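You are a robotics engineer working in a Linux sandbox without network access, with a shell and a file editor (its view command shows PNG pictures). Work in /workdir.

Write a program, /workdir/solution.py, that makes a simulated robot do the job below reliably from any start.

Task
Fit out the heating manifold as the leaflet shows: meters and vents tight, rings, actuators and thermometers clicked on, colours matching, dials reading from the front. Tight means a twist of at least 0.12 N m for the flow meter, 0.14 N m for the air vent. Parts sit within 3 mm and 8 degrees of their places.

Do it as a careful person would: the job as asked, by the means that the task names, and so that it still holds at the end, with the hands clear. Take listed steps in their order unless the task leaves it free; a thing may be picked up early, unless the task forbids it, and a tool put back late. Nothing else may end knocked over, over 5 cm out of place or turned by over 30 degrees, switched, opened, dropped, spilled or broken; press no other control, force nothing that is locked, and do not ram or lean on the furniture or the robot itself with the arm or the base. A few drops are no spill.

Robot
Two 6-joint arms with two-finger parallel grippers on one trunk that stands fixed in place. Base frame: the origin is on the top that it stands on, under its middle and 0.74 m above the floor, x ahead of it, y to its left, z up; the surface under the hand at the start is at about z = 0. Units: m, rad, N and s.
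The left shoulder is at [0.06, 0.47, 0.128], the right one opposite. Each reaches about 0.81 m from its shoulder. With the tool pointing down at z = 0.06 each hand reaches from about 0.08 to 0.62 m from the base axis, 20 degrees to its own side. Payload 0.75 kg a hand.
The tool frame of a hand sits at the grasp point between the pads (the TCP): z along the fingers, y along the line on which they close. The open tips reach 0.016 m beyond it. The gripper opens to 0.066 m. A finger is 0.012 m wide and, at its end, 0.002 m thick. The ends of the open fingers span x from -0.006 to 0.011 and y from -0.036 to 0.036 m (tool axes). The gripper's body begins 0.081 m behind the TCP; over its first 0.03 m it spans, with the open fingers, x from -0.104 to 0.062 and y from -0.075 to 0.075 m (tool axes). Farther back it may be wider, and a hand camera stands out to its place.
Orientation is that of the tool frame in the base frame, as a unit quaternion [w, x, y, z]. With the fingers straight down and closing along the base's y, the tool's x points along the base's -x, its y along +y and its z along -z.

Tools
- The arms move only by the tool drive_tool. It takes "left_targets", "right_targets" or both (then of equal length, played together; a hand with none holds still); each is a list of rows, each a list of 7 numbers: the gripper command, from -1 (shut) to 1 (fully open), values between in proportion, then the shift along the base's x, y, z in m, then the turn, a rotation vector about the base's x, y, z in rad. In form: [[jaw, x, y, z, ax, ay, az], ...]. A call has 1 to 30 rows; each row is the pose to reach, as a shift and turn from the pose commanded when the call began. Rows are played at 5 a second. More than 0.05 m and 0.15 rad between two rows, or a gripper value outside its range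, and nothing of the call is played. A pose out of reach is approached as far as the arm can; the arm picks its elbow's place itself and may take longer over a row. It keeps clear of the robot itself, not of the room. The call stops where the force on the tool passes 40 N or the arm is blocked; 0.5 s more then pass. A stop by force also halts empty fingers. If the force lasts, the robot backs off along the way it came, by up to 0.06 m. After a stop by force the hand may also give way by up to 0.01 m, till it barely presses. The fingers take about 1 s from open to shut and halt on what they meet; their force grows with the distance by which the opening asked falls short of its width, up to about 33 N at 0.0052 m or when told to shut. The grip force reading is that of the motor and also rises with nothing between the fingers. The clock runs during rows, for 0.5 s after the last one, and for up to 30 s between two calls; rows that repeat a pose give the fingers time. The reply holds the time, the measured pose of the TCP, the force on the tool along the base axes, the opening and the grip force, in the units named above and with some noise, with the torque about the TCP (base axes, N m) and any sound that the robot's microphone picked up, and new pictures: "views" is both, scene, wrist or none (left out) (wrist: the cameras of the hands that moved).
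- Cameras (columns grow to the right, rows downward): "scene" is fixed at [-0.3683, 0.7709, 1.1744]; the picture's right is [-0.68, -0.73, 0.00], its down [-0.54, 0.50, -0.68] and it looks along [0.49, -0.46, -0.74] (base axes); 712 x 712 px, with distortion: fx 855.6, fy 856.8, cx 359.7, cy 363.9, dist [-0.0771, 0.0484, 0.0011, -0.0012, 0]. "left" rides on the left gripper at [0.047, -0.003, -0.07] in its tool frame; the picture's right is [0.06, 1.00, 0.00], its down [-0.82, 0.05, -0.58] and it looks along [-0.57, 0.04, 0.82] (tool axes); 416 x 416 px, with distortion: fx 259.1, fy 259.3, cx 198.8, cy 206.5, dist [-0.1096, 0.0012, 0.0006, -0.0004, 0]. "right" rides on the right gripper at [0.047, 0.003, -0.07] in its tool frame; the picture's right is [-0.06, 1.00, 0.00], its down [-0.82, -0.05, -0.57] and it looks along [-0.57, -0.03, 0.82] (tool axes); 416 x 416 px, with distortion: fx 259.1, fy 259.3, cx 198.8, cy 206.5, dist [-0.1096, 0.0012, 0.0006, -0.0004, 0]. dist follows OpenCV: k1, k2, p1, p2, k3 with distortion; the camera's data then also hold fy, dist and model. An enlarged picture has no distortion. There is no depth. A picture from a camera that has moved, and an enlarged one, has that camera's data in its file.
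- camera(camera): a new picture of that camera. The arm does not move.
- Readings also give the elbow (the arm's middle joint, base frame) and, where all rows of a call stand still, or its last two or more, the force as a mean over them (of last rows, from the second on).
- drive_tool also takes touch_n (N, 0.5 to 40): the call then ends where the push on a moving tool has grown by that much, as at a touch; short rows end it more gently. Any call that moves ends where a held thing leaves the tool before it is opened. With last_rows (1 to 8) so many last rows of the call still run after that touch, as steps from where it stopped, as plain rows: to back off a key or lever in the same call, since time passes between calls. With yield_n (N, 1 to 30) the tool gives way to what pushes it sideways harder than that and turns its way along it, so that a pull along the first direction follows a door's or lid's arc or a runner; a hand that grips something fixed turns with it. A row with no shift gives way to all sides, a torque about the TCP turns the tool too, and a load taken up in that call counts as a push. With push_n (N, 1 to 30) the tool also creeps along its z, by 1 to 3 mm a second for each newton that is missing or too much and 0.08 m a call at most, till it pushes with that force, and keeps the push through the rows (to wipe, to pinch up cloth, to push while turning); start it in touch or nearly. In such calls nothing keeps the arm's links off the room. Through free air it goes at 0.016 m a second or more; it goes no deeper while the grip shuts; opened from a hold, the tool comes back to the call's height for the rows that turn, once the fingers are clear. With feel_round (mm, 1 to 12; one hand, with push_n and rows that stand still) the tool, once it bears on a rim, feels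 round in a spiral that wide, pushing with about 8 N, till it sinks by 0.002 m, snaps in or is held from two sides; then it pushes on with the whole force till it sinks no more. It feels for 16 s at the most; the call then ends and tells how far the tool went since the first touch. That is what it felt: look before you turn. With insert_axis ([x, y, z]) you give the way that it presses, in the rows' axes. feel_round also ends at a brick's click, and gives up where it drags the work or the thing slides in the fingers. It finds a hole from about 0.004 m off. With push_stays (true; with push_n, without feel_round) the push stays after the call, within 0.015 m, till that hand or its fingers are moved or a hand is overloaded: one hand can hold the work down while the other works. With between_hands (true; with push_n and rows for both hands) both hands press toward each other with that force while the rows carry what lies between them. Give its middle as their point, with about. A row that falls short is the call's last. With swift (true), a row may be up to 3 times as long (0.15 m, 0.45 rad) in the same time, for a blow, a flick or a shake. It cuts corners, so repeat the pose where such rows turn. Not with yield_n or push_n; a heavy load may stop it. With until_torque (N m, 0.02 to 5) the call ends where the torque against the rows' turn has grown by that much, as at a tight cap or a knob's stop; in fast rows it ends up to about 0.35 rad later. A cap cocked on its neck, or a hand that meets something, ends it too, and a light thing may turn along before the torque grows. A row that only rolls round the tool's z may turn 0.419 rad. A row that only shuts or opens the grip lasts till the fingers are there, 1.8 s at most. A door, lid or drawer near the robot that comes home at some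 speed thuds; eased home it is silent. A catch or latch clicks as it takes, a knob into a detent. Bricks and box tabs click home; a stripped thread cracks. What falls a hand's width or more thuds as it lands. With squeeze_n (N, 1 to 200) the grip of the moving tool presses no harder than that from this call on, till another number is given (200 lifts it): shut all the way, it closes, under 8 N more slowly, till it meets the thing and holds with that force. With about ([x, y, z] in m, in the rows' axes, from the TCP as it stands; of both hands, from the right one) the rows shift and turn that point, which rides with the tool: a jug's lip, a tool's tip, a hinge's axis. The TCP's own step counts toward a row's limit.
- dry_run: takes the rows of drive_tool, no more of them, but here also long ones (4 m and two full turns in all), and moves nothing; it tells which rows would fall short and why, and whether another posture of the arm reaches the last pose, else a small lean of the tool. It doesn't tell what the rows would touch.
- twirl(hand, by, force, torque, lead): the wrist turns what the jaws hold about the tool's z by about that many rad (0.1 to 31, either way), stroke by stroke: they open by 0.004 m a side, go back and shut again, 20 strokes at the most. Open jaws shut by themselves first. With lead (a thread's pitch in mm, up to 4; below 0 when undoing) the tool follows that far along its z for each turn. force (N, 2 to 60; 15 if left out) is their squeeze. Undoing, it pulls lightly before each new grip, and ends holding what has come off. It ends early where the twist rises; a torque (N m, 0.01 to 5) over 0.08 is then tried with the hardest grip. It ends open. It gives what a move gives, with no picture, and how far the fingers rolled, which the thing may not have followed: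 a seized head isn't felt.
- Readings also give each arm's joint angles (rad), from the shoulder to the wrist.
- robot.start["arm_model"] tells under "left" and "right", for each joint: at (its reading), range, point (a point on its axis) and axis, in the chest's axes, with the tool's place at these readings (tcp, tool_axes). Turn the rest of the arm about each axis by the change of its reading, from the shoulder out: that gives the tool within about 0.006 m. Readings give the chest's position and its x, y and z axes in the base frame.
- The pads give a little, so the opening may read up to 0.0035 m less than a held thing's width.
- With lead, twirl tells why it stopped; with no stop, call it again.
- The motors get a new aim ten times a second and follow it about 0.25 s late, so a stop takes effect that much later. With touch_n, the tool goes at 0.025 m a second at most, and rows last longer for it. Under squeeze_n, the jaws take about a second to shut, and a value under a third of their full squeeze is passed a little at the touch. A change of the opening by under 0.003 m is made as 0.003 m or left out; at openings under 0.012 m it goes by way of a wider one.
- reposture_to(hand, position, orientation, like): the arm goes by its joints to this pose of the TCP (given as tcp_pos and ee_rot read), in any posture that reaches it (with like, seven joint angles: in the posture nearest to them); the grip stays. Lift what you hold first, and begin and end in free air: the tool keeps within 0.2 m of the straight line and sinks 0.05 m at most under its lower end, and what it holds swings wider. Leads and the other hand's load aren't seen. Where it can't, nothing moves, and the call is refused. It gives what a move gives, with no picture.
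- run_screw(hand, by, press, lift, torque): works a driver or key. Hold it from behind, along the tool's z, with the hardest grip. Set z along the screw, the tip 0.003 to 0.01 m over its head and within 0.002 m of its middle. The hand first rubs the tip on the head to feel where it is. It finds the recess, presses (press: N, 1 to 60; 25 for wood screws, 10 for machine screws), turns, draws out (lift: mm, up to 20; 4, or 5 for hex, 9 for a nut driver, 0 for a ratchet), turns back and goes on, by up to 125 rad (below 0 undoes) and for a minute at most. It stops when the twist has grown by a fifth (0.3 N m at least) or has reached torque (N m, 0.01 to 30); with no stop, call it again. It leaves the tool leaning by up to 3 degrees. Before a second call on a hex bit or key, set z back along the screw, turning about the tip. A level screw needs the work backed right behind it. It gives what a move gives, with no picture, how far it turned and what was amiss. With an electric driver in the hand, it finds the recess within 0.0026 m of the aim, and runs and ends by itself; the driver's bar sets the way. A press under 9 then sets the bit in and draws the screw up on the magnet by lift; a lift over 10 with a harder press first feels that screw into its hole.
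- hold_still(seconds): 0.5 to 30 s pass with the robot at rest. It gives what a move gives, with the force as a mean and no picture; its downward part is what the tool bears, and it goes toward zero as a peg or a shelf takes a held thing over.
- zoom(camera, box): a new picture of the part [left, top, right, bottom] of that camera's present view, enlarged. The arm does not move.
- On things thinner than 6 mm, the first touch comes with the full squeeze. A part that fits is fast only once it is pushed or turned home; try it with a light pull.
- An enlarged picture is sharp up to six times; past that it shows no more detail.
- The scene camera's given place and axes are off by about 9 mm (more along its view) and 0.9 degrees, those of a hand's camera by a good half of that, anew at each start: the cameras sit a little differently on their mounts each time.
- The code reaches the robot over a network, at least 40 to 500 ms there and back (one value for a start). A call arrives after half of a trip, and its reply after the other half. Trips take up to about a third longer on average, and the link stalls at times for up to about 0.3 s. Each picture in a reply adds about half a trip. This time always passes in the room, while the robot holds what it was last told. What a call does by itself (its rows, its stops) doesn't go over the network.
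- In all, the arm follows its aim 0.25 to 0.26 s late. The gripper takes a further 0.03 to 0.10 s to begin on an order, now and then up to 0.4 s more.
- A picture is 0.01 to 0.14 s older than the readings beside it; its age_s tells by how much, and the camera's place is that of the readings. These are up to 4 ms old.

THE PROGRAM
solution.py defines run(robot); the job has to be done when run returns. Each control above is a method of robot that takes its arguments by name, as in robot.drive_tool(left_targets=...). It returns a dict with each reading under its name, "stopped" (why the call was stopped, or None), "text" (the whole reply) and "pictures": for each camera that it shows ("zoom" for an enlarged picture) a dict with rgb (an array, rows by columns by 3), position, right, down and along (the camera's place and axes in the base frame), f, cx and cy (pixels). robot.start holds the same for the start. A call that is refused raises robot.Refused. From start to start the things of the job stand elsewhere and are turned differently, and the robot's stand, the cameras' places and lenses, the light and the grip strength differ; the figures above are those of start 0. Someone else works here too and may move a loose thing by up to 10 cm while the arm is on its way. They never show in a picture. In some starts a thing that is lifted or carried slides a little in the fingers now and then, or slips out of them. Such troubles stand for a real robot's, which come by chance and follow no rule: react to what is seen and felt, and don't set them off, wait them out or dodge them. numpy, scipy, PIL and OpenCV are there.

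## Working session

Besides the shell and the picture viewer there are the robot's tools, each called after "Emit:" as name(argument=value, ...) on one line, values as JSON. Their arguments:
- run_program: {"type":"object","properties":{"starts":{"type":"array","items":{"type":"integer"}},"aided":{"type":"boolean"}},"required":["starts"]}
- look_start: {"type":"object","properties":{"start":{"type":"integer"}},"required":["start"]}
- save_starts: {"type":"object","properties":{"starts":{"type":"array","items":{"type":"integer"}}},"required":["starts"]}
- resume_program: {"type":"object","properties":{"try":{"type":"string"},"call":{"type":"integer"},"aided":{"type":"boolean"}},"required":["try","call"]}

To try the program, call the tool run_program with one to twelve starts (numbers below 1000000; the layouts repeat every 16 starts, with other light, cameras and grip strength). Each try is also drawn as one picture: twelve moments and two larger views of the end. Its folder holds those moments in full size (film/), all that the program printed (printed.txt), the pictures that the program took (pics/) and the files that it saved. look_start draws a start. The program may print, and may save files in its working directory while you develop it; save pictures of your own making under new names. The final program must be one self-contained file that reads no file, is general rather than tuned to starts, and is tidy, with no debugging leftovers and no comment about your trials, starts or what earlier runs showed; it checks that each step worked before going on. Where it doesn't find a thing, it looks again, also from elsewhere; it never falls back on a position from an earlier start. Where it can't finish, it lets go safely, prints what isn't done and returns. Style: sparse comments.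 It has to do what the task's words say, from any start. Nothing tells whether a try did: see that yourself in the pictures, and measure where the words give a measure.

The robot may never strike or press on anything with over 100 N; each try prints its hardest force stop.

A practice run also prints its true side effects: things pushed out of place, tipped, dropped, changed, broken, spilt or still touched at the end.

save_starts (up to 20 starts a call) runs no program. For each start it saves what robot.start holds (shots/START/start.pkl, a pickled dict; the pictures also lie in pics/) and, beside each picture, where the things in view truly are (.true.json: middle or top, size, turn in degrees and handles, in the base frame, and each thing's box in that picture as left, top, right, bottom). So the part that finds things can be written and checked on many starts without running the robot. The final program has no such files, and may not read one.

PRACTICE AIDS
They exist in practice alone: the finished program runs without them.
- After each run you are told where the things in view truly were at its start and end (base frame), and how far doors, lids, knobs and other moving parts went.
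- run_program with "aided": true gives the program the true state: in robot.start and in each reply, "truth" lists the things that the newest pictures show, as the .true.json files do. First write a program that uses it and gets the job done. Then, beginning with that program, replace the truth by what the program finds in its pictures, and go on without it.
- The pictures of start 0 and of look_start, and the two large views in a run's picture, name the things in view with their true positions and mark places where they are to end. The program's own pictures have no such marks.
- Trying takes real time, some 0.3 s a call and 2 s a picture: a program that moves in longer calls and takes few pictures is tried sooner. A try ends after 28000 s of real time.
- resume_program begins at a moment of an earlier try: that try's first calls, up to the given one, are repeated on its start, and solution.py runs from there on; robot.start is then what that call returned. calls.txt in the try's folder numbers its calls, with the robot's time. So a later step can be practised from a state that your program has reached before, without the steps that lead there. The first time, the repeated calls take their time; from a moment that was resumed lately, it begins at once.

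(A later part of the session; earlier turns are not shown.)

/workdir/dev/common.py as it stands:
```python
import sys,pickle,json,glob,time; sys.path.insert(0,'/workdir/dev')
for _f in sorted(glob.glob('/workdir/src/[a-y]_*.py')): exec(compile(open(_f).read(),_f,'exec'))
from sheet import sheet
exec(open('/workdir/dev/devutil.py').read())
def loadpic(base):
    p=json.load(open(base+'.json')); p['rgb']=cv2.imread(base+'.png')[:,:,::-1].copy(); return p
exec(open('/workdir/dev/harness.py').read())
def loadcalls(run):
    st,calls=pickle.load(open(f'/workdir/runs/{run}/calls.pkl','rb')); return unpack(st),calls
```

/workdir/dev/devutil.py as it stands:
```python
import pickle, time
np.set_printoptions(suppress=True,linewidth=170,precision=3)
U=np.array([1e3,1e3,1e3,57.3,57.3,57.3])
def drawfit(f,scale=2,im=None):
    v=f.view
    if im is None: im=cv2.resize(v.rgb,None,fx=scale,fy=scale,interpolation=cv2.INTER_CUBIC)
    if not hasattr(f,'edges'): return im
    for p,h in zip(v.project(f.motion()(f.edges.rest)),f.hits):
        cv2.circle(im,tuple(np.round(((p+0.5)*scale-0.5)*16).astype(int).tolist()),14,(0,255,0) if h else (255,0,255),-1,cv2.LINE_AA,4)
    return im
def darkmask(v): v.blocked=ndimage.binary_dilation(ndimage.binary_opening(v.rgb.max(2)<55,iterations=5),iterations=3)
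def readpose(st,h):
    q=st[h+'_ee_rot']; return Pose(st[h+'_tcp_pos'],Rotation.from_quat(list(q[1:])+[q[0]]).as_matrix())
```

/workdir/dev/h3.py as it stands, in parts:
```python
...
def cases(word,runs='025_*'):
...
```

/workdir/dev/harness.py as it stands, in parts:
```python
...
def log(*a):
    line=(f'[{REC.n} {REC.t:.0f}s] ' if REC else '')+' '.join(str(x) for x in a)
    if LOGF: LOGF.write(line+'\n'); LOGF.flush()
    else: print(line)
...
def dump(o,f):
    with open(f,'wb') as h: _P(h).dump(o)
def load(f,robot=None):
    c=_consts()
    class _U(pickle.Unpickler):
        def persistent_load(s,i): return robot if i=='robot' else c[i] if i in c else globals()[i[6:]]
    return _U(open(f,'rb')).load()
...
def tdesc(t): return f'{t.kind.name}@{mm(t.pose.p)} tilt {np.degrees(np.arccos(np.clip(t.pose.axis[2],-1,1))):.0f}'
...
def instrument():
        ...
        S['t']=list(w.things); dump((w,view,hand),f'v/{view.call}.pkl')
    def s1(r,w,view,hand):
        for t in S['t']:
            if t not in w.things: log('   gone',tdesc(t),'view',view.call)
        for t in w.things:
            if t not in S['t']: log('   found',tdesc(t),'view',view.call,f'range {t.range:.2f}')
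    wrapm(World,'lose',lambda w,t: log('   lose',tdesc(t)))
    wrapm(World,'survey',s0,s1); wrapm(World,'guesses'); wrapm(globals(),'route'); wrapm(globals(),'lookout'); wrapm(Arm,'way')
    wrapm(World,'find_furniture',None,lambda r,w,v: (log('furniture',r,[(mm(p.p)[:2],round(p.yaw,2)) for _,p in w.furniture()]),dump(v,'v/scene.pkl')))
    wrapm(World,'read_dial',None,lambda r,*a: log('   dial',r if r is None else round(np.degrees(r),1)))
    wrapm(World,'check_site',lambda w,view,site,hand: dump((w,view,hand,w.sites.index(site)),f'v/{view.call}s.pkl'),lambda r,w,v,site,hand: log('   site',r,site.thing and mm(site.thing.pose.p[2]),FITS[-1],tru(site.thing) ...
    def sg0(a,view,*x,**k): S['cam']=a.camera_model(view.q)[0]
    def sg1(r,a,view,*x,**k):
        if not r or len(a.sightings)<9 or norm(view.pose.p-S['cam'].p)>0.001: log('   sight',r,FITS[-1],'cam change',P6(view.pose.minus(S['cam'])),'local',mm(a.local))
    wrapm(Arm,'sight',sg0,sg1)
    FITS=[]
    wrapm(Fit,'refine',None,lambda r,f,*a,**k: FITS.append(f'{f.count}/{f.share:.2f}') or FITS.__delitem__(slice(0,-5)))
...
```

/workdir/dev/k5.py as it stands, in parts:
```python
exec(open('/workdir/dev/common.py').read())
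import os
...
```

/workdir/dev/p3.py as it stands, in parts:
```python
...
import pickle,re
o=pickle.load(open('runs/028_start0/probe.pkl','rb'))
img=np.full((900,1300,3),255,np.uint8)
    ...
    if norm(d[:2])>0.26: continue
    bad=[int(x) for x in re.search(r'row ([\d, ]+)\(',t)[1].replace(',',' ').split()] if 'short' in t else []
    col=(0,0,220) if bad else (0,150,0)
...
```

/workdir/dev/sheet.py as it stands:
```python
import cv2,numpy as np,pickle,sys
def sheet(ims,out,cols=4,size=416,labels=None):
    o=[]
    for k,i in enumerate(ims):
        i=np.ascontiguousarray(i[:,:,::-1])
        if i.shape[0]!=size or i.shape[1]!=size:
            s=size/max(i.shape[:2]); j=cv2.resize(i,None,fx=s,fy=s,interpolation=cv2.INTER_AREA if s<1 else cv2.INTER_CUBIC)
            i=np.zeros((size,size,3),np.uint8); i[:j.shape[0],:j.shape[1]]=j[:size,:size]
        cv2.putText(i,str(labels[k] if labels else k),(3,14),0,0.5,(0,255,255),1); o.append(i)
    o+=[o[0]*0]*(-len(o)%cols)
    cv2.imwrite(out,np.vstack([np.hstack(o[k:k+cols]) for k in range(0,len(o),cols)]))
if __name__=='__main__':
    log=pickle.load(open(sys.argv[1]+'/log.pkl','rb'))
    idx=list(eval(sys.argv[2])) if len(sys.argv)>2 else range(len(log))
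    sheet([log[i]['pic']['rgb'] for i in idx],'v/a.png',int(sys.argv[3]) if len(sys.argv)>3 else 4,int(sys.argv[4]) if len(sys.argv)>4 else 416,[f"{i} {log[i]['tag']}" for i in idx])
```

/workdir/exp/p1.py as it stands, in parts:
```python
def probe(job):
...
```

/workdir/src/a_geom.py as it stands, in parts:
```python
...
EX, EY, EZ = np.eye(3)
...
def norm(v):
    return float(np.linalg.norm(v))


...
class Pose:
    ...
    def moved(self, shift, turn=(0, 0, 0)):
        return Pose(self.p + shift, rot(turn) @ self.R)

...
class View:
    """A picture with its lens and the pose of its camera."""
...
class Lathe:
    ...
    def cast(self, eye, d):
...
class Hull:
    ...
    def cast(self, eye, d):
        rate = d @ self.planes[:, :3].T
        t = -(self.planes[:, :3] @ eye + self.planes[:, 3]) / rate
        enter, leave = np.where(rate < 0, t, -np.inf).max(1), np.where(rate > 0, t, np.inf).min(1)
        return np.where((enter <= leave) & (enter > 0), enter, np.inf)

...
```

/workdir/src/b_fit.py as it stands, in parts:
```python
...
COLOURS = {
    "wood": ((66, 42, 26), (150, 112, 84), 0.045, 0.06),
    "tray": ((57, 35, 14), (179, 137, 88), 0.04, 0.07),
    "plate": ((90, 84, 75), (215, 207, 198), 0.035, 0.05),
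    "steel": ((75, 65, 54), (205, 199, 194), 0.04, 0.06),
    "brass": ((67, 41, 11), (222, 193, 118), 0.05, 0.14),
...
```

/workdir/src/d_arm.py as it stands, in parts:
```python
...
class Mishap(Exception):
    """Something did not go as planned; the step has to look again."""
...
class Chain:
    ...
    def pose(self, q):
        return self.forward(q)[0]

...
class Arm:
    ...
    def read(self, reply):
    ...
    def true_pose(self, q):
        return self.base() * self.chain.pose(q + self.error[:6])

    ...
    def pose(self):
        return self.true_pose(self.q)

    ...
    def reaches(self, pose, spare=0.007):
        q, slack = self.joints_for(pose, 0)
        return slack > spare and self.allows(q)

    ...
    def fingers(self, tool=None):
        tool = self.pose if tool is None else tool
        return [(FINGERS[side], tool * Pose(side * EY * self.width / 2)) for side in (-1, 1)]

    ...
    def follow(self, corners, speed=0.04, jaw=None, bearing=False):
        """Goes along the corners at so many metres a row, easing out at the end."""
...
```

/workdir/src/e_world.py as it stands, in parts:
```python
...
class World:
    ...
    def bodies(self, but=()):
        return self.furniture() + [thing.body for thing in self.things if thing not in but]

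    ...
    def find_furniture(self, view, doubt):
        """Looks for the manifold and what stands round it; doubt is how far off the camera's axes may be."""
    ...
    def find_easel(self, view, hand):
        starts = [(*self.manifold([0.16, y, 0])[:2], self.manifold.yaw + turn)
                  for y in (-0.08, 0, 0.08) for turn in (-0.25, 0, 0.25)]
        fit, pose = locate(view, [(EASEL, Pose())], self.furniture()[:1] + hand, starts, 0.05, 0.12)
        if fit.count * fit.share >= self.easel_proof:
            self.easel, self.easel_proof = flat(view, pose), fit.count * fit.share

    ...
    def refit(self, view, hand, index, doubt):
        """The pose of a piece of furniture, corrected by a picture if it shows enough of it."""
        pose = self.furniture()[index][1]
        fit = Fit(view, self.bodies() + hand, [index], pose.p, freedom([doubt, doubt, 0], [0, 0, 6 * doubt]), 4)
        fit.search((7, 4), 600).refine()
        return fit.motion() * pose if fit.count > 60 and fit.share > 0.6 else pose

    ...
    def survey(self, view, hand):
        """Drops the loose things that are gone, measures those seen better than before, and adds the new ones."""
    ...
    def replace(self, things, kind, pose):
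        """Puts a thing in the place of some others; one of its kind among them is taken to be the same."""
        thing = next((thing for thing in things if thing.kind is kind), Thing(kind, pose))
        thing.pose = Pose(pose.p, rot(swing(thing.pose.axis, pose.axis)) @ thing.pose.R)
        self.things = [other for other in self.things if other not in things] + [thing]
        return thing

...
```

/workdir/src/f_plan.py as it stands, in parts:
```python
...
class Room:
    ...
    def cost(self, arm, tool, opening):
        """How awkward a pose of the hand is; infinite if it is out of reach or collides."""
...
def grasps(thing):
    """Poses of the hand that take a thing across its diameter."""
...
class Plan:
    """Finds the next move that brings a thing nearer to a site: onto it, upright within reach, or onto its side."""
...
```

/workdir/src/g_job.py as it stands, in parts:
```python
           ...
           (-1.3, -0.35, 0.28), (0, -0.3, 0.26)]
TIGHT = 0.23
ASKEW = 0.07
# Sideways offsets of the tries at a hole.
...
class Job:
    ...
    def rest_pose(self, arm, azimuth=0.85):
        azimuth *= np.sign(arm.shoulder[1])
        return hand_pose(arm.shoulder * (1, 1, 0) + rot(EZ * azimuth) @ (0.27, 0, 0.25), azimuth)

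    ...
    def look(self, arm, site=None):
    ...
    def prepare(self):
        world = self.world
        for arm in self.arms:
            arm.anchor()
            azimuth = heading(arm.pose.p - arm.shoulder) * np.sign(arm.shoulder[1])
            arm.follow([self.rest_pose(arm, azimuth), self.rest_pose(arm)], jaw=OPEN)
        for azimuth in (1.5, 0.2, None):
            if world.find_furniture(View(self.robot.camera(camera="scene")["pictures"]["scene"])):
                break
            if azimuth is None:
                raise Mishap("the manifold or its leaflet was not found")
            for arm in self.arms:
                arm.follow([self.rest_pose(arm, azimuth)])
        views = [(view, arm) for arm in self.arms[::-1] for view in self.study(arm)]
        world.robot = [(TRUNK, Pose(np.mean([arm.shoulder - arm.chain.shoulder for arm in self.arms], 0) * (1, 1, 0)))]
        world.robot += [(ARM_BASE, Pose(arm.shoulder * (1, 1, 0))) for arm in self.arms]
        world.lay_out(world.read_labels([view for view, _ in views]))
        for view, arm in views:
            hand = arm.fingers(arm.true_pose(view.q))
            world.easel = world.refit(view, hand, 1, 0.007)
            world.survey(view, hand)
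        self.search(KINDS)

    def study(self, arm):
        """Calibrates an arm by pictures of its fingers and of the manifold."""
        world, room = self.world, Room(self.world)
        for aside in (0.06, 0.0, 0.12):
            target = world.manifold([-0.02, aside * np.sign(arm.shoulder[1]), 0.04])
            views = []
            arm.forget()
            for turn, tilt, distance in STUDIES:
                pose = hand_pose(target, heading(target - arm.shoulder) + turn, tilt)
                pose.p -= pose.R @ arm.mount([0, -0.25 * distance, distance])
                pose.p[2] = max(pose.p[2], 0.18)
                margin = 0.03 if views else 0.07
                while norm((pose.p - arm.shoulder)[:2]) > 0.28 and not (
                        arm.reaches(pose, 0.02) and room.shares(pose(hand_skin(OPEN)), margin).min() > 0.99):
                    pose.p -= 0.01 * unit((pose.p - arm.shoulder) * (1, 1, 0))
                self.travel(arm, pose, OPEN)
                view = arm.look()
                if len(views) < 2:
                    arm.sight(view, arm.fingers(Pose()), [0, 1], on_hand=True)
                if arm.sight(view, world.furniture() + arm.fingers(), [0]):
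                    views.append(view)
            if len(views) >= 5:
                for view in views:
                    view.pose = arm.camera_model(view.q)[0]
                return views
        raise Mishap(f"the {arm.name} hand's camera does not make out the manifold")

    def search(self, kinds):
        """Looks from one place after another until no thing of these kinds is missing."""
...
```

```bash
cd /workdir; export OMP_NUM_THREADS=1 OPENBLAS_NUM_THREADS=1; python - <<'EOF'
def sub(f,a,b,n=1):
    s=open('src/'+f).read(); assert s.count(a)==n,(f,a,s.count(a)); open('src/'+f,'w').write(s.replace(a,b))
s=open('src/g_job.py').read()
a=s.index('        for azimuth in (1.5, 0.2, None):'); b=s.index('        views = [(view, arm) for arm')
s=s[:a]+'''        self.find_furniture()
'''+s[b:]
open('src/g_job.py','w').write(s)
sub('g_job.py','''    def study(self, arm):''','''    def find_furniture(self):
        """Tries the scene camera with the arms in various places, then the hands' cameras."""
        world = self.world
        for azimuth in (1.5, 0.2, 0.85):
            world.find_furniture(View(self.robot.camera(camera="scene")["pictures"]["scene"]), 0.012)
            if world.easel_proof > PROOF:
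                break
            for arm in self.arms:
                arm.follow([self.rest_pose(arm, azimuth)])
        for arm in self.arms:
            if world.manifold is None:
                arm.follow([self.rest_pose(arm, -0.95).moved(EZ * 0.05)])
                world.find_furniture(arm.look(), 0.05)
                arm.follow([self.rest_pose(arm)])
        if world.manifold is None:
            raise Mishap("the manifold was not found")

    def study(self, arm):''')
sub('g_job.py','''        for view, arm in views:
            hand = arm.fingers(arm.true_pose(view.q))
            world.easel = world.refit(view, hand, 1, 0.007)
            world.survey(view, hand)
''','''        for view, hand in views * (world.easel_proof <= PROOF):
            world.find_easel(view, hand)
        for view, hand in views:
            world.easel = world.refit(view, hand, 1, 0.007)
            world.survey(view, hand)
''')
sub('g_job.py','views = [(view, arm) for arm in','views = [(view, arm.fingers(arm.true_pose(view.q))) for arm in')
sub('g_job.py','''TIGHT = 0.23
''','''PROOF = 30
TIGHT = 0.23
''')
EOF
sed -i "s/wrapm(World,'find_furniture',None,lambda r,w,v: (log('furniture',r,/wrapm(World,'find_furniture',None,lambda r,w,v,d: (log('furniture',round(w.easel_proof),/" dev/harness.py
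cat > dev/dr.py <<'EOF'
import sys,glob,re
for f in sorted(glob.glob(f'/workdir/runs/{sys.argv[1]}*/log.txt')):
    L=open(f).read().split('\n')
    for i,l in enumerate(L):
        if 'DROP' not in l and not ('STOPPED' in l and 'left the tool' in l and len(sys.argv)>2): continue
        m=re.search(r'DROP (.*?)@(\[.*?\])',l); kind=m[1] if m else ''; found=''; ms=[]; n=0
        for x in L[i+1:]:
            if not found and ('found '+kind) in x: found=re.sub(r'\s+',' ',x.split('@')[1].split('view')[0])
            if 'PRINT' in x and 'test drop' not in x: ms.append(re.sub(r'.*after: ','',x)[:28])
            n+='choose' in x
            if re.search(r'\] (done|NOT DONE)',x): break
        print(f.split('/')[-2][9:],l.split()[0][1:],kind,m and re.sub(r'\s+',' ',m[2]),'->',found or 'NEVER FOUND',n,'ok' if '] done' in x else 'FAIL',{k:ms.count(k) for k in ms} or '')
EOF
python dev/dr.py 029 | sort -k3,4 -s | cut -c1-190
```

```text
18 1077 adapter ring [ 192.5 -102. 109.8] -> NEVER FOUND 1 ok 
19 1125 adapter ring [ 185.9 -117.1 148.5] -> [ 138.8 -407.6 17.6] tilt 90  1 ok 
19 1233 adapter ring [ 193.2 -269.9 11.4] -> [ 190.9 -268.9 -0.7] tilt 0  1 ok 
19 1277 adapter ring [ 187.8 -117.7 94.9] -> [ 51.3 -575.9 17.6] tilt 90  8 FAIL {'no adapter ring can be taken': 3, 'the adapter ring is not wher': 1, 'no free way': 7}
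20 2156 adapter ring [ 172.1 -305. 18.4] -> NEVER FOUND 1 ok 
22 952 adapter ring [ 262.9 -103.5 24. ] -> [ 253.9 -104. -0.8] tilt 0  1 ok 
23 1397 adapter ring [ 282.7 -236.1 109.3] -> [ 283. -246.5 -0.7] tilt 0  2 ok {'the adapter ring is not wher': 1}
25 1093 adapter ring [ 176.8 -179. 112.6] -> [ 169.7 -186.9 -1. ] tilt 0  1 ok 
25 1132 adapter ring [ 168.3 -189.3 29.5] -> NEVER FOUND 2 ok 
25 1180 adapter ring [240.5 -62.4 108.7] -> [-27. 372.5 17.6] tilt 90  1 ok 
25 1261 adapter ring [-13.7 322. 243.4] -> [222.9 251.4 17.6] tilt 90  3 ok {'no adapter ring can be taken': 1}
26 1356 adapter ring [ 179.8 -111. 75.6] -> NEVER FOUND 1 ok 
26 1401 adapter ring [ 331.2 -275. 109.7] -> NEVER FOUND 1 ok 
26 1460 adapter ring [270.2 -31.9 109.1] -> [237.3 -22.6 -0.7] tilt 0  1 ok 
26 1510 adapter ring [ 340. -290.2 97.7] -> [ 315.3 -281. 17.6] tilt 90  19 FAIL 
27 1015 adapter ring [ 314.5 -276.7 38.9] -> NEVER FOUND 1 ok 
28 1039 adapter ring [207. 17.5 109.9] -> [151.2 2.2 -0.6] tilt 0  1 ok 
28 1085 adapter ring [203.3 -39. 108.2] -> [ 97.2 416.1 17.6] tilt 90  1 ok 
28 1381 adapter ring [-15.5 -44.6 0.6] -> NEVER FOUND 1 ok {'stopped in row 21 (right han': 1}
31 915 adapter ring [256.5 89.1 110.2] -> [230.5 86.5 21.7] tilt 90  2 ok {'the adapter ring caught on t': 1, 'the adapter ring stuck on it': 1}
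18 713 air vent [333.8 487.6 59.6] -> [349.2 496.2 41.9] tilt 90  2 ok 
19 709 air vent [279. 433.7 52.6] -> [279. 433.6 18.1] tilt 0  1 ok 
20 992 air vent [271.5 421.8 81. ] -> [275.8 415.9 18.2] tilt 0  3 ok 
22 497 air vent [396.3 393.4 148.8] -> [356.8 370. 17.9] tilt 90  1 ok 
23 1049 air vent [346.1 319.2 44.3] -> [331. 314.7 41.9] tilt 90  2 ok 
23 1229 air vent [155. 19.2 82.8] -> [131.6 11.1 13.8] tilt 90  1 FAIL {'no free way': 13}
23 1361 air vent [137.6 11.5 216.4] -> [141.5 9. 13.9] tilt 90  1 ok 
25 810 air vent [348.7 423.4 41.4] -> [350.9 422.8 18.1] tilt 0  2 ok 
27 593 air vent [281. 430.1 70. ] -> [281.5 431.6 18. ] tilt 0  2 ok 
28 550 air vent [99.6 42.8 76.3] -> [100. 41.9 0. ] tilt 0  1 ok 
28 678 air vent [213.3 406.6 43.2] -> [215.6 405. 18.2] tilt 0  2 ok 
31 646 air vent [345.3 494.2 109. ] -> [346.5 488.2 18.1] tilt 0  2 ok 
19 3099 blue thermometer [291.4 274.7 91.1] -> [291.5 275.4 7. ] tilt 0  2 ok {'the blue thermometer is not ': 1}
20 4076 blue thermometer [246. 245.8 148. ] -> [262.9 259.4 19.6] tilt 90  3 ok {'no blue thermometer can be t': 1}
25 2883 blue thermometer [393.7 268.5 63.3] -> [394.1 270. 7.1] tilt 0  1 ok 
30 1542 blue thermometer [415.9 255.4 63.3] -> [416. 256.1 7. ] tilt 0  1 ok 
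18 201 flow meter [413.4 303.8 110.3] -> [417. 307. 18.1] tilt 0  1 ok 
19 108 flow meter [354.1 281. 51. ] -> [353.2 280.4 17.9] tilt 0  1 ok 
20 239 flow meter [365.1 117.5 109.4] -> [398.7 120. 13.9] tilt 94  1 ok 
22 63 flow meter [370.3 250.3 108.9] -> [392.1 145.9 13.8] tilt 94  1 ok 
22 293 flow meter [291.9 624. 75.7] -> [294.7 799.2 14. ] tilt 94  2 ok 
23 248 flow meter [426. 245.6 111. ] -> [493.9 214.9 13.8] tilt 94  1 ok 
25 103 flow meter [444.4 281.4 39.4] -> [445.5 282.2 17.9] tilt 0  2 ok 
25 257 flow meter [432.5 332.1 43. ] -> [438.2 331.6 18. ] tilt 0  2 ok 
25 460 flow meter [409.6 149. 109.4] -> [476.6 253.4 13.9] tilt 94  1 ok 
26 73 flow meter [458.9 346.7 39.6] -> [683.9 352.9 14.2] tilt 94  1 ok 
26 328 flow meter [449.2 502.4 64.5] -> [486. 510.3 14. ] tilt 94  2 ok 
26 483 flow meter [486.4 538.4 112.1] -> [558.1 675.5 13.9] tilt 94  18 FAIL {'no flow meter can be taken': 1}
27 181 flow meter [333.6 368. 47.6] -> [325.6 359.8 41.9] tilt 94  1 ok 
27 425 flow meter [421.6 392.4 78.8] -> [358.4 341.2 13.9] tilt 94  0 FAIL {'no flow meter can be taken': 11}
28 69 flow meter [101.8 40.2 46.3] -> [106.8 43.4 -0.1] tilt 0  1 ok 
30 222 flow meter [423. 308. 112.1] -> [426.9 321.7 18.1] tilt 0  1 ok 
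31 68 flow meter [288.6 359.3 62.9] -> [289.5 357.1 17.9] tilt 0  1 ok 
31 205 flow meter [318.3 401.7 43.3] -> [272.7 391.2 41.9] tilt 94  1 ok 
19 1536 green actuator [259.4 -4.3 150.5] -> NEVER FOUND 0 FAIL {'no green actuator can be tak': 11, 'no free way': 4}
20 2255 green actuator [ 359.6 -267.7 90.9] -> [ 365. -281.6 21.1] tilt 90  19 FAIL 
28 1472 green actuator [ 327.7 -163.3 152.4] -> NEVER FOUND 0 FAIL {'no green actuator can be tak': 11}
30 1316 green actuator [ 250.6 -225.2 112.6] -> [ 227.7 -388.4 -0.2] tilt 0  1 ok 
18 904 lock collar [284.1 208.7 148.5] -> [275.6 233. 16.2] tilt 90  1 ok 
19 855 lock collar [452.9 426.2 148.5] -> [452.2 421. -0.7] tilt 0  1 ok 
19 896 lock collar [378. 180.5 149. ] -> [357.3 179. -0.7] tilt 0  1 ok 
19 933 lock collar [387.9 158.3 81.2] -> [387.5 154. 12.2] tilt 90  8 ok 
20 1141 lock collar [ 334.8 -102.8 149.8] -> NEVER FOUND 2 ok 
20 1694 lock collar [101.6 38.6 43.9] -> [110. 42.6 -0.7] tilt 0  1 ok 
20 1968 lock collar [477. 221.1 150.1] -> [441. 225.9 -0.7] tilt 0  1 ok 
25 970 lock collar [143.5 170.7 30.1] -> [146.9 173.4 -0.8] tilt 0  1 ok 
25 1010 lock collar [172.6 225.6 81.5] -> [189.4 251. -0.7] tilt 0  2 ok 
26 1239 lock collar [185.6 79.4 30.6] -> [189.2 84.8 -0.7] tilt 0  1 ok 
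26 1277 lock collar [462.2 166.4 32.2] -> [480.5 133.1 -0.7] tilt 0  1 ok 
26 1318 lock collar [260. 158.7 147.2] -> [261.5 157.6 3.2] tilt 0  1 ok 
27 918 lock collar [299. 186.2 192.9] -> [283.2 202.3 3.3] tilt 0  1 ok 
28 816 lock collar [120.9 285.8 18.7] -> [122.7 284.2 -0.8] tilt 0  2 ok 
28 926 lock collar [304.5 32.7 146.5] -> [352.1 35.6 -0.8] tilt 0  1 ok 
30 906 lock collar [168.5 193.5 83.4] -> [162.4 195.1 12.2] tilt 90  2 ok 
30 961 lock collar [104.4 354.9 27.7] -> [107.5 354. -0.7] tilt 0  2 ok 
30 1016 lock collar [252.6 445.4 23.7] -> [252. 441.2 -0.7] tilt 0  1 ok 
31 776 lock collar [155. 159.5 31.9] -> [157. 161.2 -0.7] tilt 0  1 ok 
31 815 lock collar [298. 159.2 151.3] -> [329.9 360.5 12.2] tilt 90  1 ok 
19 2912 orange actuator [222.6 -21.7 148.1] -> [ -6.6 333. 21. ] tilt 90  0 FAIL {'no orange actuator can be ta': 11}
20 2616 orange actuator [ 351.6 -215.6 148.4] -> NEVER FOUND 0 FAIL {'no orange actuator can be ta': 11}
22 1092 orange actuator [ 166.3 -175.7 106.5] -> [ 284.2 -279. 21.3] tilt 90  2 ok 
25 1437 orange actuator [ 292.7 -425.2 40.2] -> [ 295.2 -423. 21.2] tilt 90  2 ok 
26 1946 orange actuator [336.5 -35.2 151.7] -> [331. -64. 67.6] tilt 56  4 FAIL {'no orange actuator can be ta': 9, 'no free way': 1, 'the orange actuator is not w': 2}
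28 2878 orange actuator [ 409.7 -355.2 92.1] -> NEVER FOUND 0 FAIL {'no orange actuator can be ta': 11}
30 1349 orange actuator [ 324.7 -460.1 30.9] -> NEVER FOUND 1 ok 
19 4791 purple actuator [ 377.8 -311.8 34.9] -> [ 364. -299.2 21. ] tilt 90  2 ok 
20 3959 purple actuator [ 392.9 -245. 152.1] -> [ 527.6 -429.3 21.2] tilt 90  2 ok 
22 1153 purple actuator [274.4 -80.3 84. ] -> [129.6 114.2 20.9] tilt 90  2 ok 
23 1673 purple actuator [ 462.5 -302.3 151.8] -> [ 447.1 -502.6 21. ] tilt 90  2 ok 
30 1398 purple actuator [ 418.9 -368.2 16.2] -> [ 438.3 -366.6 21. ] tilt 90  3 ok {'[1402 2211s] PRINT Could not': 1, 'the purple actuator has left': 1}
19 3017 red thermometer [306.2 273.6 110.3] -> [315.6 228.6 33.8] tilt 180  0 FAIL {'no red thermometer can be ta': 11}
20 4036 red thermometer [318. 201.3 109.1] -> [322.5 209.3 2.4] tilt 52  1 ok 
25 1518 red thermometer [375.3 250. 108.9] -> NEVER FOUND 0 FAIL {'no red thermometer can be ta': 11}
27 1234 red thermometer [272.2 379.2 48.1] -> [272.3 379.6 7. ] tilt 0  1 ok 
30 1484 red thermometer [363.2 128. 110.7] -> [402.3 200.1 19.4] tilt 90  2 ok 
18 1188 yellow actuator [ 155.8 -179.9 112.7] -> NEVER FOUND 0 FAIL {'no yellow actuator can be ta': 11}
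23 1588 yellow actuator [ 268.5 -193.6 107.3] -> [146. -36.1 -0. ] tilt 0  1 ok 
25 1351 yellow actuator [245. 36.5 108.6] -> [239.8 35.9 72.9] tilt 3  1 ok 
26 1852 yellow actuator [ 225.3 -127.3 108.5] -> [ 238.6 -163.5 21.1] tilt 90  2 ok 
27 1082 yellow actuator [230. 71.2 108.7] -> [ 48.1 116.1 20.9] tilt 90  2 ok 
28 1437 yellow actuator [ 175.1 -448.7 25. ] -> [ 173.7 -442. -0. ] tilt 0  1 ok 
```

```bash
cd /workdir; grep -n "===== yellow act" runs/029_start30/log.txt; dev/lg 029_start30 1215 1316 "sight|bear|MISHAP|-- " | head -60
```

```text
633:[1140 1809s] ===== yellow actuator on its valve real 1926
1069:[1640 2565s] ===== yellow actuator on its valve real 2590
[1217 1925s]    settle 10.5 of 2.0 in 3
[1221 1928s]    settle 12.8 of 1.1 in 3
[1221 1928s] PRINT Trying again after: the hand did not get to the yellow actuator
[1224 1933s] choose yellow actuator@[ 138.7 -318.4   20.7] tilt 90 R [ 173.9 -343.1   27.5] yaw 325 tilt 26 q [ 0.34 -0.21  2.63  0.43  1.01  0.66]
[1230 1941s]    settle 10.9 of 2.0 in 3
[1234 1945s]    settle 13.2 of 1.1 in 3
[1234 1945s] PRINT Trying again after: the hand did not get to the yellow actuator
[1237 1950s] choose yellow actuator@[ 139.  -318.3   20.9] tilt 90 R [ 171.5 -341.1   29.6] yaw 145 tilt 40 q [ 0.2  -0.04  2.58  0.53  1.16 -2.69]
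[1244 1964s]    settle 10.1 of 2.0 in 3
[1248 1968s]    settle 12.1 of 1.1 in 3
[1248 1968s] PRINT Trying again after: the hand did not get to the yellow actuator
[1251 1973s] choose yellow actuator@[ 138.9 -318.7   21.4] tilt 90 R [ 173.  -342.6   29.4] yaw 145 tilt 50 q [ 0.12  0.1   2.53  0.57  1.26 -2.81]
[1258 1982s]    settle 8.7 of 2.0 in 3
[1262 1986s]    settle 11.1 of 1.1 in 3
[1262 1986s] PRINT Trying again after: the hand did not get to the yellow actuator
[1265 1990s] choose yellow actuator@[ 138.4 -318.5   21.3] tilt 90 R [ 175.4 -344.5   26.7] yaw 325 tilt 40 q [ 0.18 -0.02  2.57  0.53  1.16  0.43]
[1273 2006s]    settle 9.6 of 2.0 in 3
[1277 2010s]    settle 12.0 of 1.1 in 3
[1277 2010s] PRINT Trying again after: the hand did not get to the yellow actuator
[1280 2014s] choose yellow actuator@[ 139.  -318.2   20.6] tilt 90 R [ 174.2 -342.9   27.5] yaw 325 tilt 26 q [ 0.35 -0.2   2.63  0.43  1.01  0.66]
[1286 2023s]    settle 10.5 of 2.0 in 3
[1290 2027s]    settle 12.8 of 1.1 in 3
[1290 2027s] PRINT Trying again after: the hand did not get to the yellow actuator
[1293 2032s] choose yellow actuator@[ 139.  -318.3   21. ] tilt 90 R [ 171.6 -341.1   29.6] yaw 145 tilt 40 q [ 0.2  -0.04  2.58  0.53  1.16 -2.69]
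[1301 2047s]    settle 9.6 of 2.0 in 3
[1305 2051s]    settle 11.9 of 1.1 in 3
[1305 2051s] PRINT Trying again after: the hand did not get to the yellow actuator
[1308 2055s] NOT DONE yellow actuator on its valve
[1308 2055s] ===== green actuator on its valve real 2122
[1308 2055s] choose green actuator@[ 381.5 -254.6   -0. ] tilt 0 R [ 383.3 -256.3   44.5] yaw 315 tilt 0 q [0.56 0.23 1.91 0.   0.98 1.33]
[1312 2065s]    settle 0.7 of 2.0 in 0
[1313 2067s]    settle 0.2 of 1.1 in 0
[1314 2068s]    shut 40.3
[1316 2072s] DROP green actuator@[ 250.6 -225.2  112.6] tilt 0 10 21
```

```bash
cd /workdir; cat > dev/p2.py <<'EOF'
exec(open('/workdir/dev/common.py').read())
import re
from scipy.optimize import least_squares
o=pickle.load(open('runs/028_start0/probe.pkl','rb'))
zs=np.arange(0.16,-0.001,-0.02)
P=[];Rs=[];Y=[]
for name,p,R,rep in o:
    t=rep['text']
    if 'joint' in t: continue
    s=1 if name=='left' else -1
    if norm((p-[0.06,0.47*s,0])[:2])>0.26: continue
    bad=[int(x) for x in re.search(r'row ([\d, ]+)\(',t)[1].replace(',',' ').split()] if 'short' in t else []
    z=zs[bad[0]-2]+float(re.search(r'short by ([\d.]+)',t)[1]) if bad else 0.003
    P.append(p+EZ*z-[0.06,0.47*s,0]); Rs.append(R); Y.append(bool(bad))
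P,Rs,Y=map(np.array,(P,Rs,Y)); print(len(Y),Y.sum())
def clear(x,n):
    ds=[]
    for k in range(n):
        a=x[3+4*k:7+4*k]
        for s in (-1,1):
            c=P+Rs@(a[:3]*[1,s,1])
            ds.append(np.hypot(np.maximum(np.hypot(c[:,0]-x[2],c[:,1])-x[1],0),c[:,2]-x[0])-a[3])
    return np.min(ds,0)
for n in (1,2,3):
    best=None
    for seed in range(25):
        rng=np.random.default_rng(seed)
        x0=np.r_[0.0,rng.uniform(0,.05),0,np.ravel([[rng.uniform(-.03,.03),rng.uniform(0,.04),rng.uniform(-.14,0.01),0.14] for k in range(n)])]
        def f(x): d=clear(x,n); return np.where(Y,d,np.minimum(d,0))*1000
        r=least_squares(f,x0,loss='soft_l1',x_scale=0.01)
        if best is None or r.cost<best.cost: best=r
    d=clear(best.x,n); print(n,round(best.cost,1),(best.x*1000).round(1),'rms',(d[Y].std()*1000).round(1),'worst bad',np.sort(d[Y])[[0,1,2,-3,-2,-1]].round(3),'worst ok',np.sort(d[~Y])[:4].round(3))
EOF
export OMP_NUM_THREADS=1 OPENBLAS_NUM_THREADS=1; python dev/p2.py
```

```text
260 99
1 586.3 [ 63.4  76.7  10.   -2.2   8.1 -25.7  69. ] rms 10.0 worst bad [-0.014 -0.014 -0.014  0.034  0.037  0.043] worst ok [-0.002 -0.002 -0.    -0.   ]
2 327.1 [ 63.2  90.8   6.5  -4.1  11.3 -80.5  72.6   1.   15.9  -6.4  44.3] rms 5.2 worst bad [-0.012 -0.011 -0.01   0.012  0.014  0.017] worst ok [-0.004 -0.003 -0.003 -0.002]
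3 301.3 [  55.2   71.     5.9   12.3   -6.2   19.6   41.2    1.7   23.6  -14.4   62.7  -10.9   -0.2 -100.   105.6] rms 5.0 worst bad [-0.013 -0.012 -0.011  0.013  0.013  0.015] worst ok [-0.004 -0.003 -0.001 -0.001]
```

```bash
cd /workdir; cat > dev/cases.py <<'EOF'
exec(open('/workdir/dev/common.py').read())
import os,re
def fixw(w):
    w.__dict__.setdefault('shunned',[]); w.shunned=[]; return w
def cks(r): return sorted(int(f.split('_')[-1][:-4]) for f in glob.glob(f'/workdir/runs/{r}/ck_*.pkl'))
def stuck(pat):
    """(run, call, job, site, thing) for each first 'cannot be taken' of a thing that had been found"""
    for f in sorted(glob.glob(f'/workdir/runs/{pat}*/log.txt')):
        r=f.split('/')[-2]; L=open(f).read().split('\n'); seen=[]
        for i,l in enumerate(L):
            if 'can be taken' not in l or ' lose ' not in L[i-1]: continue
            m=re.search(r'\[(\d+) .*lose (.*?)@\[(.*?)\] tilt (\d+)',L[i-1]); p=np.array(m[3].split(),float)/1000
            if any(norm(p-q)<0.015 for q in seen): continue
            seen.append(p); n=int(m[1])
            job=load(f'/workdir/runs/{r}/ck_{max(c for c in cks(r) if c<=n)}.pkl')
            w=job.world
            if not any(norm(t.pose.p-p)<0.004 for t in w.things):
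                c=max(c for c in (int(os.path.basename(g)[:-4]) for g in glob.glob(f'/workdir/runs/{r}/v/*[0-9].pkl')) if c<=n)
                w,view,hand=load(f'/workdir/runs/{r}/v/{c}.pkl'); w.survey(view,hand); job.world=w
            t=min(w.things,key=lambda t:norm(t.pose.p-p))
            if norm(t.pose.p-p)>0.004: print('??',r,n); continue
            yield r,n,job,next(s for s in fixw(w).sites if s.kind is t.kind and not s.done),t
def topview(job,t,size=330,span=0.36):
    w=job.world; eye=t.middle+EZ*3; g=(np.arange(size)/size-0.5)*span
    pts=np.stack(np.meshgrid(-g,-g,indexing='ij'),-1).reshape(-1,2); d=np.c_[pts,np.full(len(pts),-3.0)]; d/=np.linalg.norm(d,axis=1)[:,None]
    depth,stuff,own=cast(w.bodies()+w.robot,eye,d)
    im=np.array([c[1] for c in COLOURS.values()],np.uint8)[stuff].reshape(size,size,3).copy()
    cv2.circle(im,(size//2,size//2),int(0.045/span*size),(0,255,0),1); return im
EOF
cat > dev/m1.py <<'EOF'
exec(open('/workdir/dev/cases.py').read())
C=list(stuck('029')); dump([(r,n,job,job.world.sites.index(s),job.world.things.index(t)) for r,n,job,s,t in C],'/tmp/stuck.pkl'); ims=[]
for r,n,job,site,t in C:
    plan=Plan(job.world,job.arms,t,site); G=list(grasps(t))
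    fin=[sum(plan.room.cost(a,g,plan.opening)<np.inf for g in G) for a in job.arms]; reach=[sum(a.reaches(g) for g in G) for a in job.arms]
    print(len(ims),r,n,tdesc(t),'grasps',len(G),'reach',reach,'free',fin)
    im=topview(job,t); cv2.putText(im,f'{len(ims)} {r[9:]} {t.kind.name}',(3,14),0,0.5,(255,255,255)); ims.append(im)
ims+=[ims[0]*0]*(-len(ims)%5)
cv2.imwrite('v/a.png',np.vstack([np.hstack(ims[k:k+5]) for k in range(0,len(ims),5)])[:,:,::-1])
EOF
export OMP_NUM_THREADS=1 OPENBLAS_NUM_THREADS=1; python dev/m1.py
```

```text
0 029_start18 958 lock collar@[275.6 233.   16.2] tilt 90 grasps 16 reach [np.int64(6), 0] free [0, 0]
1 029_start18 1138 adapter ring@[134.1 543.   16.7] tilt 87 grasps 16 reach [np.int64(7), 0] free [0, 0]
2 029_start19 1282 adapter ring@[ 138.8 -407.6   17.6] tilt 90 grasps 16 reach [0, np.int64(5)] free [0, 0]
3 029_start19 1391 adapter ring@[  51.3 -575.9   17.6] tilt 90 grasps 16 reach [0, np.int64(6)] free [0, 0]
4 029_start19 2951 orange actuator@[ -6.6 333.   21. ] tilt 90 grasps 16 reach [np.int64(16), 0] free [0, 0]
5 029_start19 3025 red thermometer@[315.6 228.6  33.8] tilt 180 grasps 192 reach [np.int64(167), np.int64(0)] free [0, 0]
6 029_start20 2182 adapter ring@[ 73.2 567.7  17.6] tilt 90 grasps 16 reach [np.int64(8), 0] free [0, 0]
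7 029_start22 428 flow meter@[392.6 147.6  13.4] tilt 94 grasps 16 reach [np.int64(14), np.int64(2)] free [0, 0]
8 029_start22 616 air vent@[356.8 370.   17.9] tilt 90 grasps 16 reach [np.int64(16), 0] free [0, 0]
9 029_start23 1478 adapter ring@[ 365.9 -193.3    3.5] tilt 0 grasps 192 reach [np.int64(16), np.int64(173)] free [0, 0]
10 029_start23 2017 air vent@[107.1 310.5  13.8] tilt 90 grasps 16 reach [np.int64(16), 0] free [0, 0]
11 029_start25 583 flow meter@[476.6 253.4  13.9] tilt 94 grasps 16 reach [np.int64(15), 0] free [0, 0]
12 029_start25 1163 adapter ring@[  78.6 -345.6   17.6] tilt 90 grasps 16 reach [0, np.int64(9)] free [0, 0]
13 029_start25 1266 adapter ring@[126.1 428.2  17.6] tilt 90 grasps 16 reach [np.int64(6), 0] free [0, 0]
14 029_start25 2989 red thermometer@[353.2 206.9  33.9] tilt 180 grasps 192 reach [np.int64(171), np.int64(8)] free [0, 0]
15 029_start26 1489 adapter ring@[ 202.8 -500.3   17.6] tilt 90 grasps 16 reach [0, np.int64(9)] free [0, 0]
16 029_start26 1956 orange actuator@[338.8 -50.4  51.3] tilt 49 grasps 16 reach [np.int64(11), np.int64(13)] free [0, 0]
17 029_start27 517 flow meter@[358.4 341.2  13.9] tilt 94 grasps 16 reach [np.int64(15), 0] free [0, 0]
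18 029_start27 1044 adapter ring@[ 113.5 -396.6   17.6] tilt 90 grasps 16 reach [0, np.int64(5)] free [0, 0]
19 029_start28 960 lock collar@[352.1  35.6  -0.8] tilt 0 grasps 192 reach [np.int64(120), np.int64(69)] free [0, 0]
20 029_start28 1253 adapter ring@[ 97.2 416.1  17.6] tilt 90 grasps 16 reach [np.int64(6), 0] free [0, 0]
21 029_start28 1266 adapter ring@[317.2  34.8  74.5] tilt 81 grasps 16 reach [np.int64(11), np.int64(7)] free [0, 0]
22 029_start28 1349 adapter ring@[-16.7 -45.8  -0.8] tilt 0 grasps 192 reach [np.int64(140), np.int64(171)] free [0, 0]
23 029_start30 463 flow meter@[426.9 321.7  18.1] tilt 0 grasps 192 reach [np.int64(174), 0] free [0, 0]
24 029_start30 631 flow meter@[432.9 298.8  18.1] tilt 0 grasps 192 reach [np.int64(172), 0] free [0, 0]
25 029_start30 1569 flow meter@[402.  30.  18.] tilt 94 grasps 16 reach [np.int64(11), np.int64(7)] free [0, 0]
26 029_start31 431 flow meter@[272.7 391.2  41.9] tilt 94 grasps 16 reach [np.int64(16), 0] free [0, 0]
27 029_start31 1329 adapter ring@[277.7 -13.3  21.6] tilt 90 grasps 16 reach [np.int64(11), np.int64(16)] free [0, 0]
28 029_start31 1446 adapter ring@[230.4  87.2  21.6] tilt 90 grasps 16 reach [np.int64(16), np.int64(9)] free [0, 0]
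29 029_start31 1581 adapter ring@[43.2 -9.1 17.6] tilt 90 grasps 32 reach [np.int64(32), np.int64(32)] free [0, 0]
30 029_start31 1591 adapter ring@[290.5 120.   75.8] tilt 81 grasps 16 reach [np.int64(16), 0] free [0, 0]
31 029_start31 1793 adapter ring@[101.9 379.   17.6] tilt 90 grasps 16 reach [np.int64(9), 0] free [0, 0]
32 029_start31 2001 adapter ring@[140.3 430.   17.6] tilt 90 grasps 16 reach [np.int64(8), 0] free [0, 0]
33 029_start31 2258 adapter ring@[294.6  -1.9   3.4] tilt 0 grasps 192 reach [np.int64(139), np.int64(142)] free [0, 0]
```

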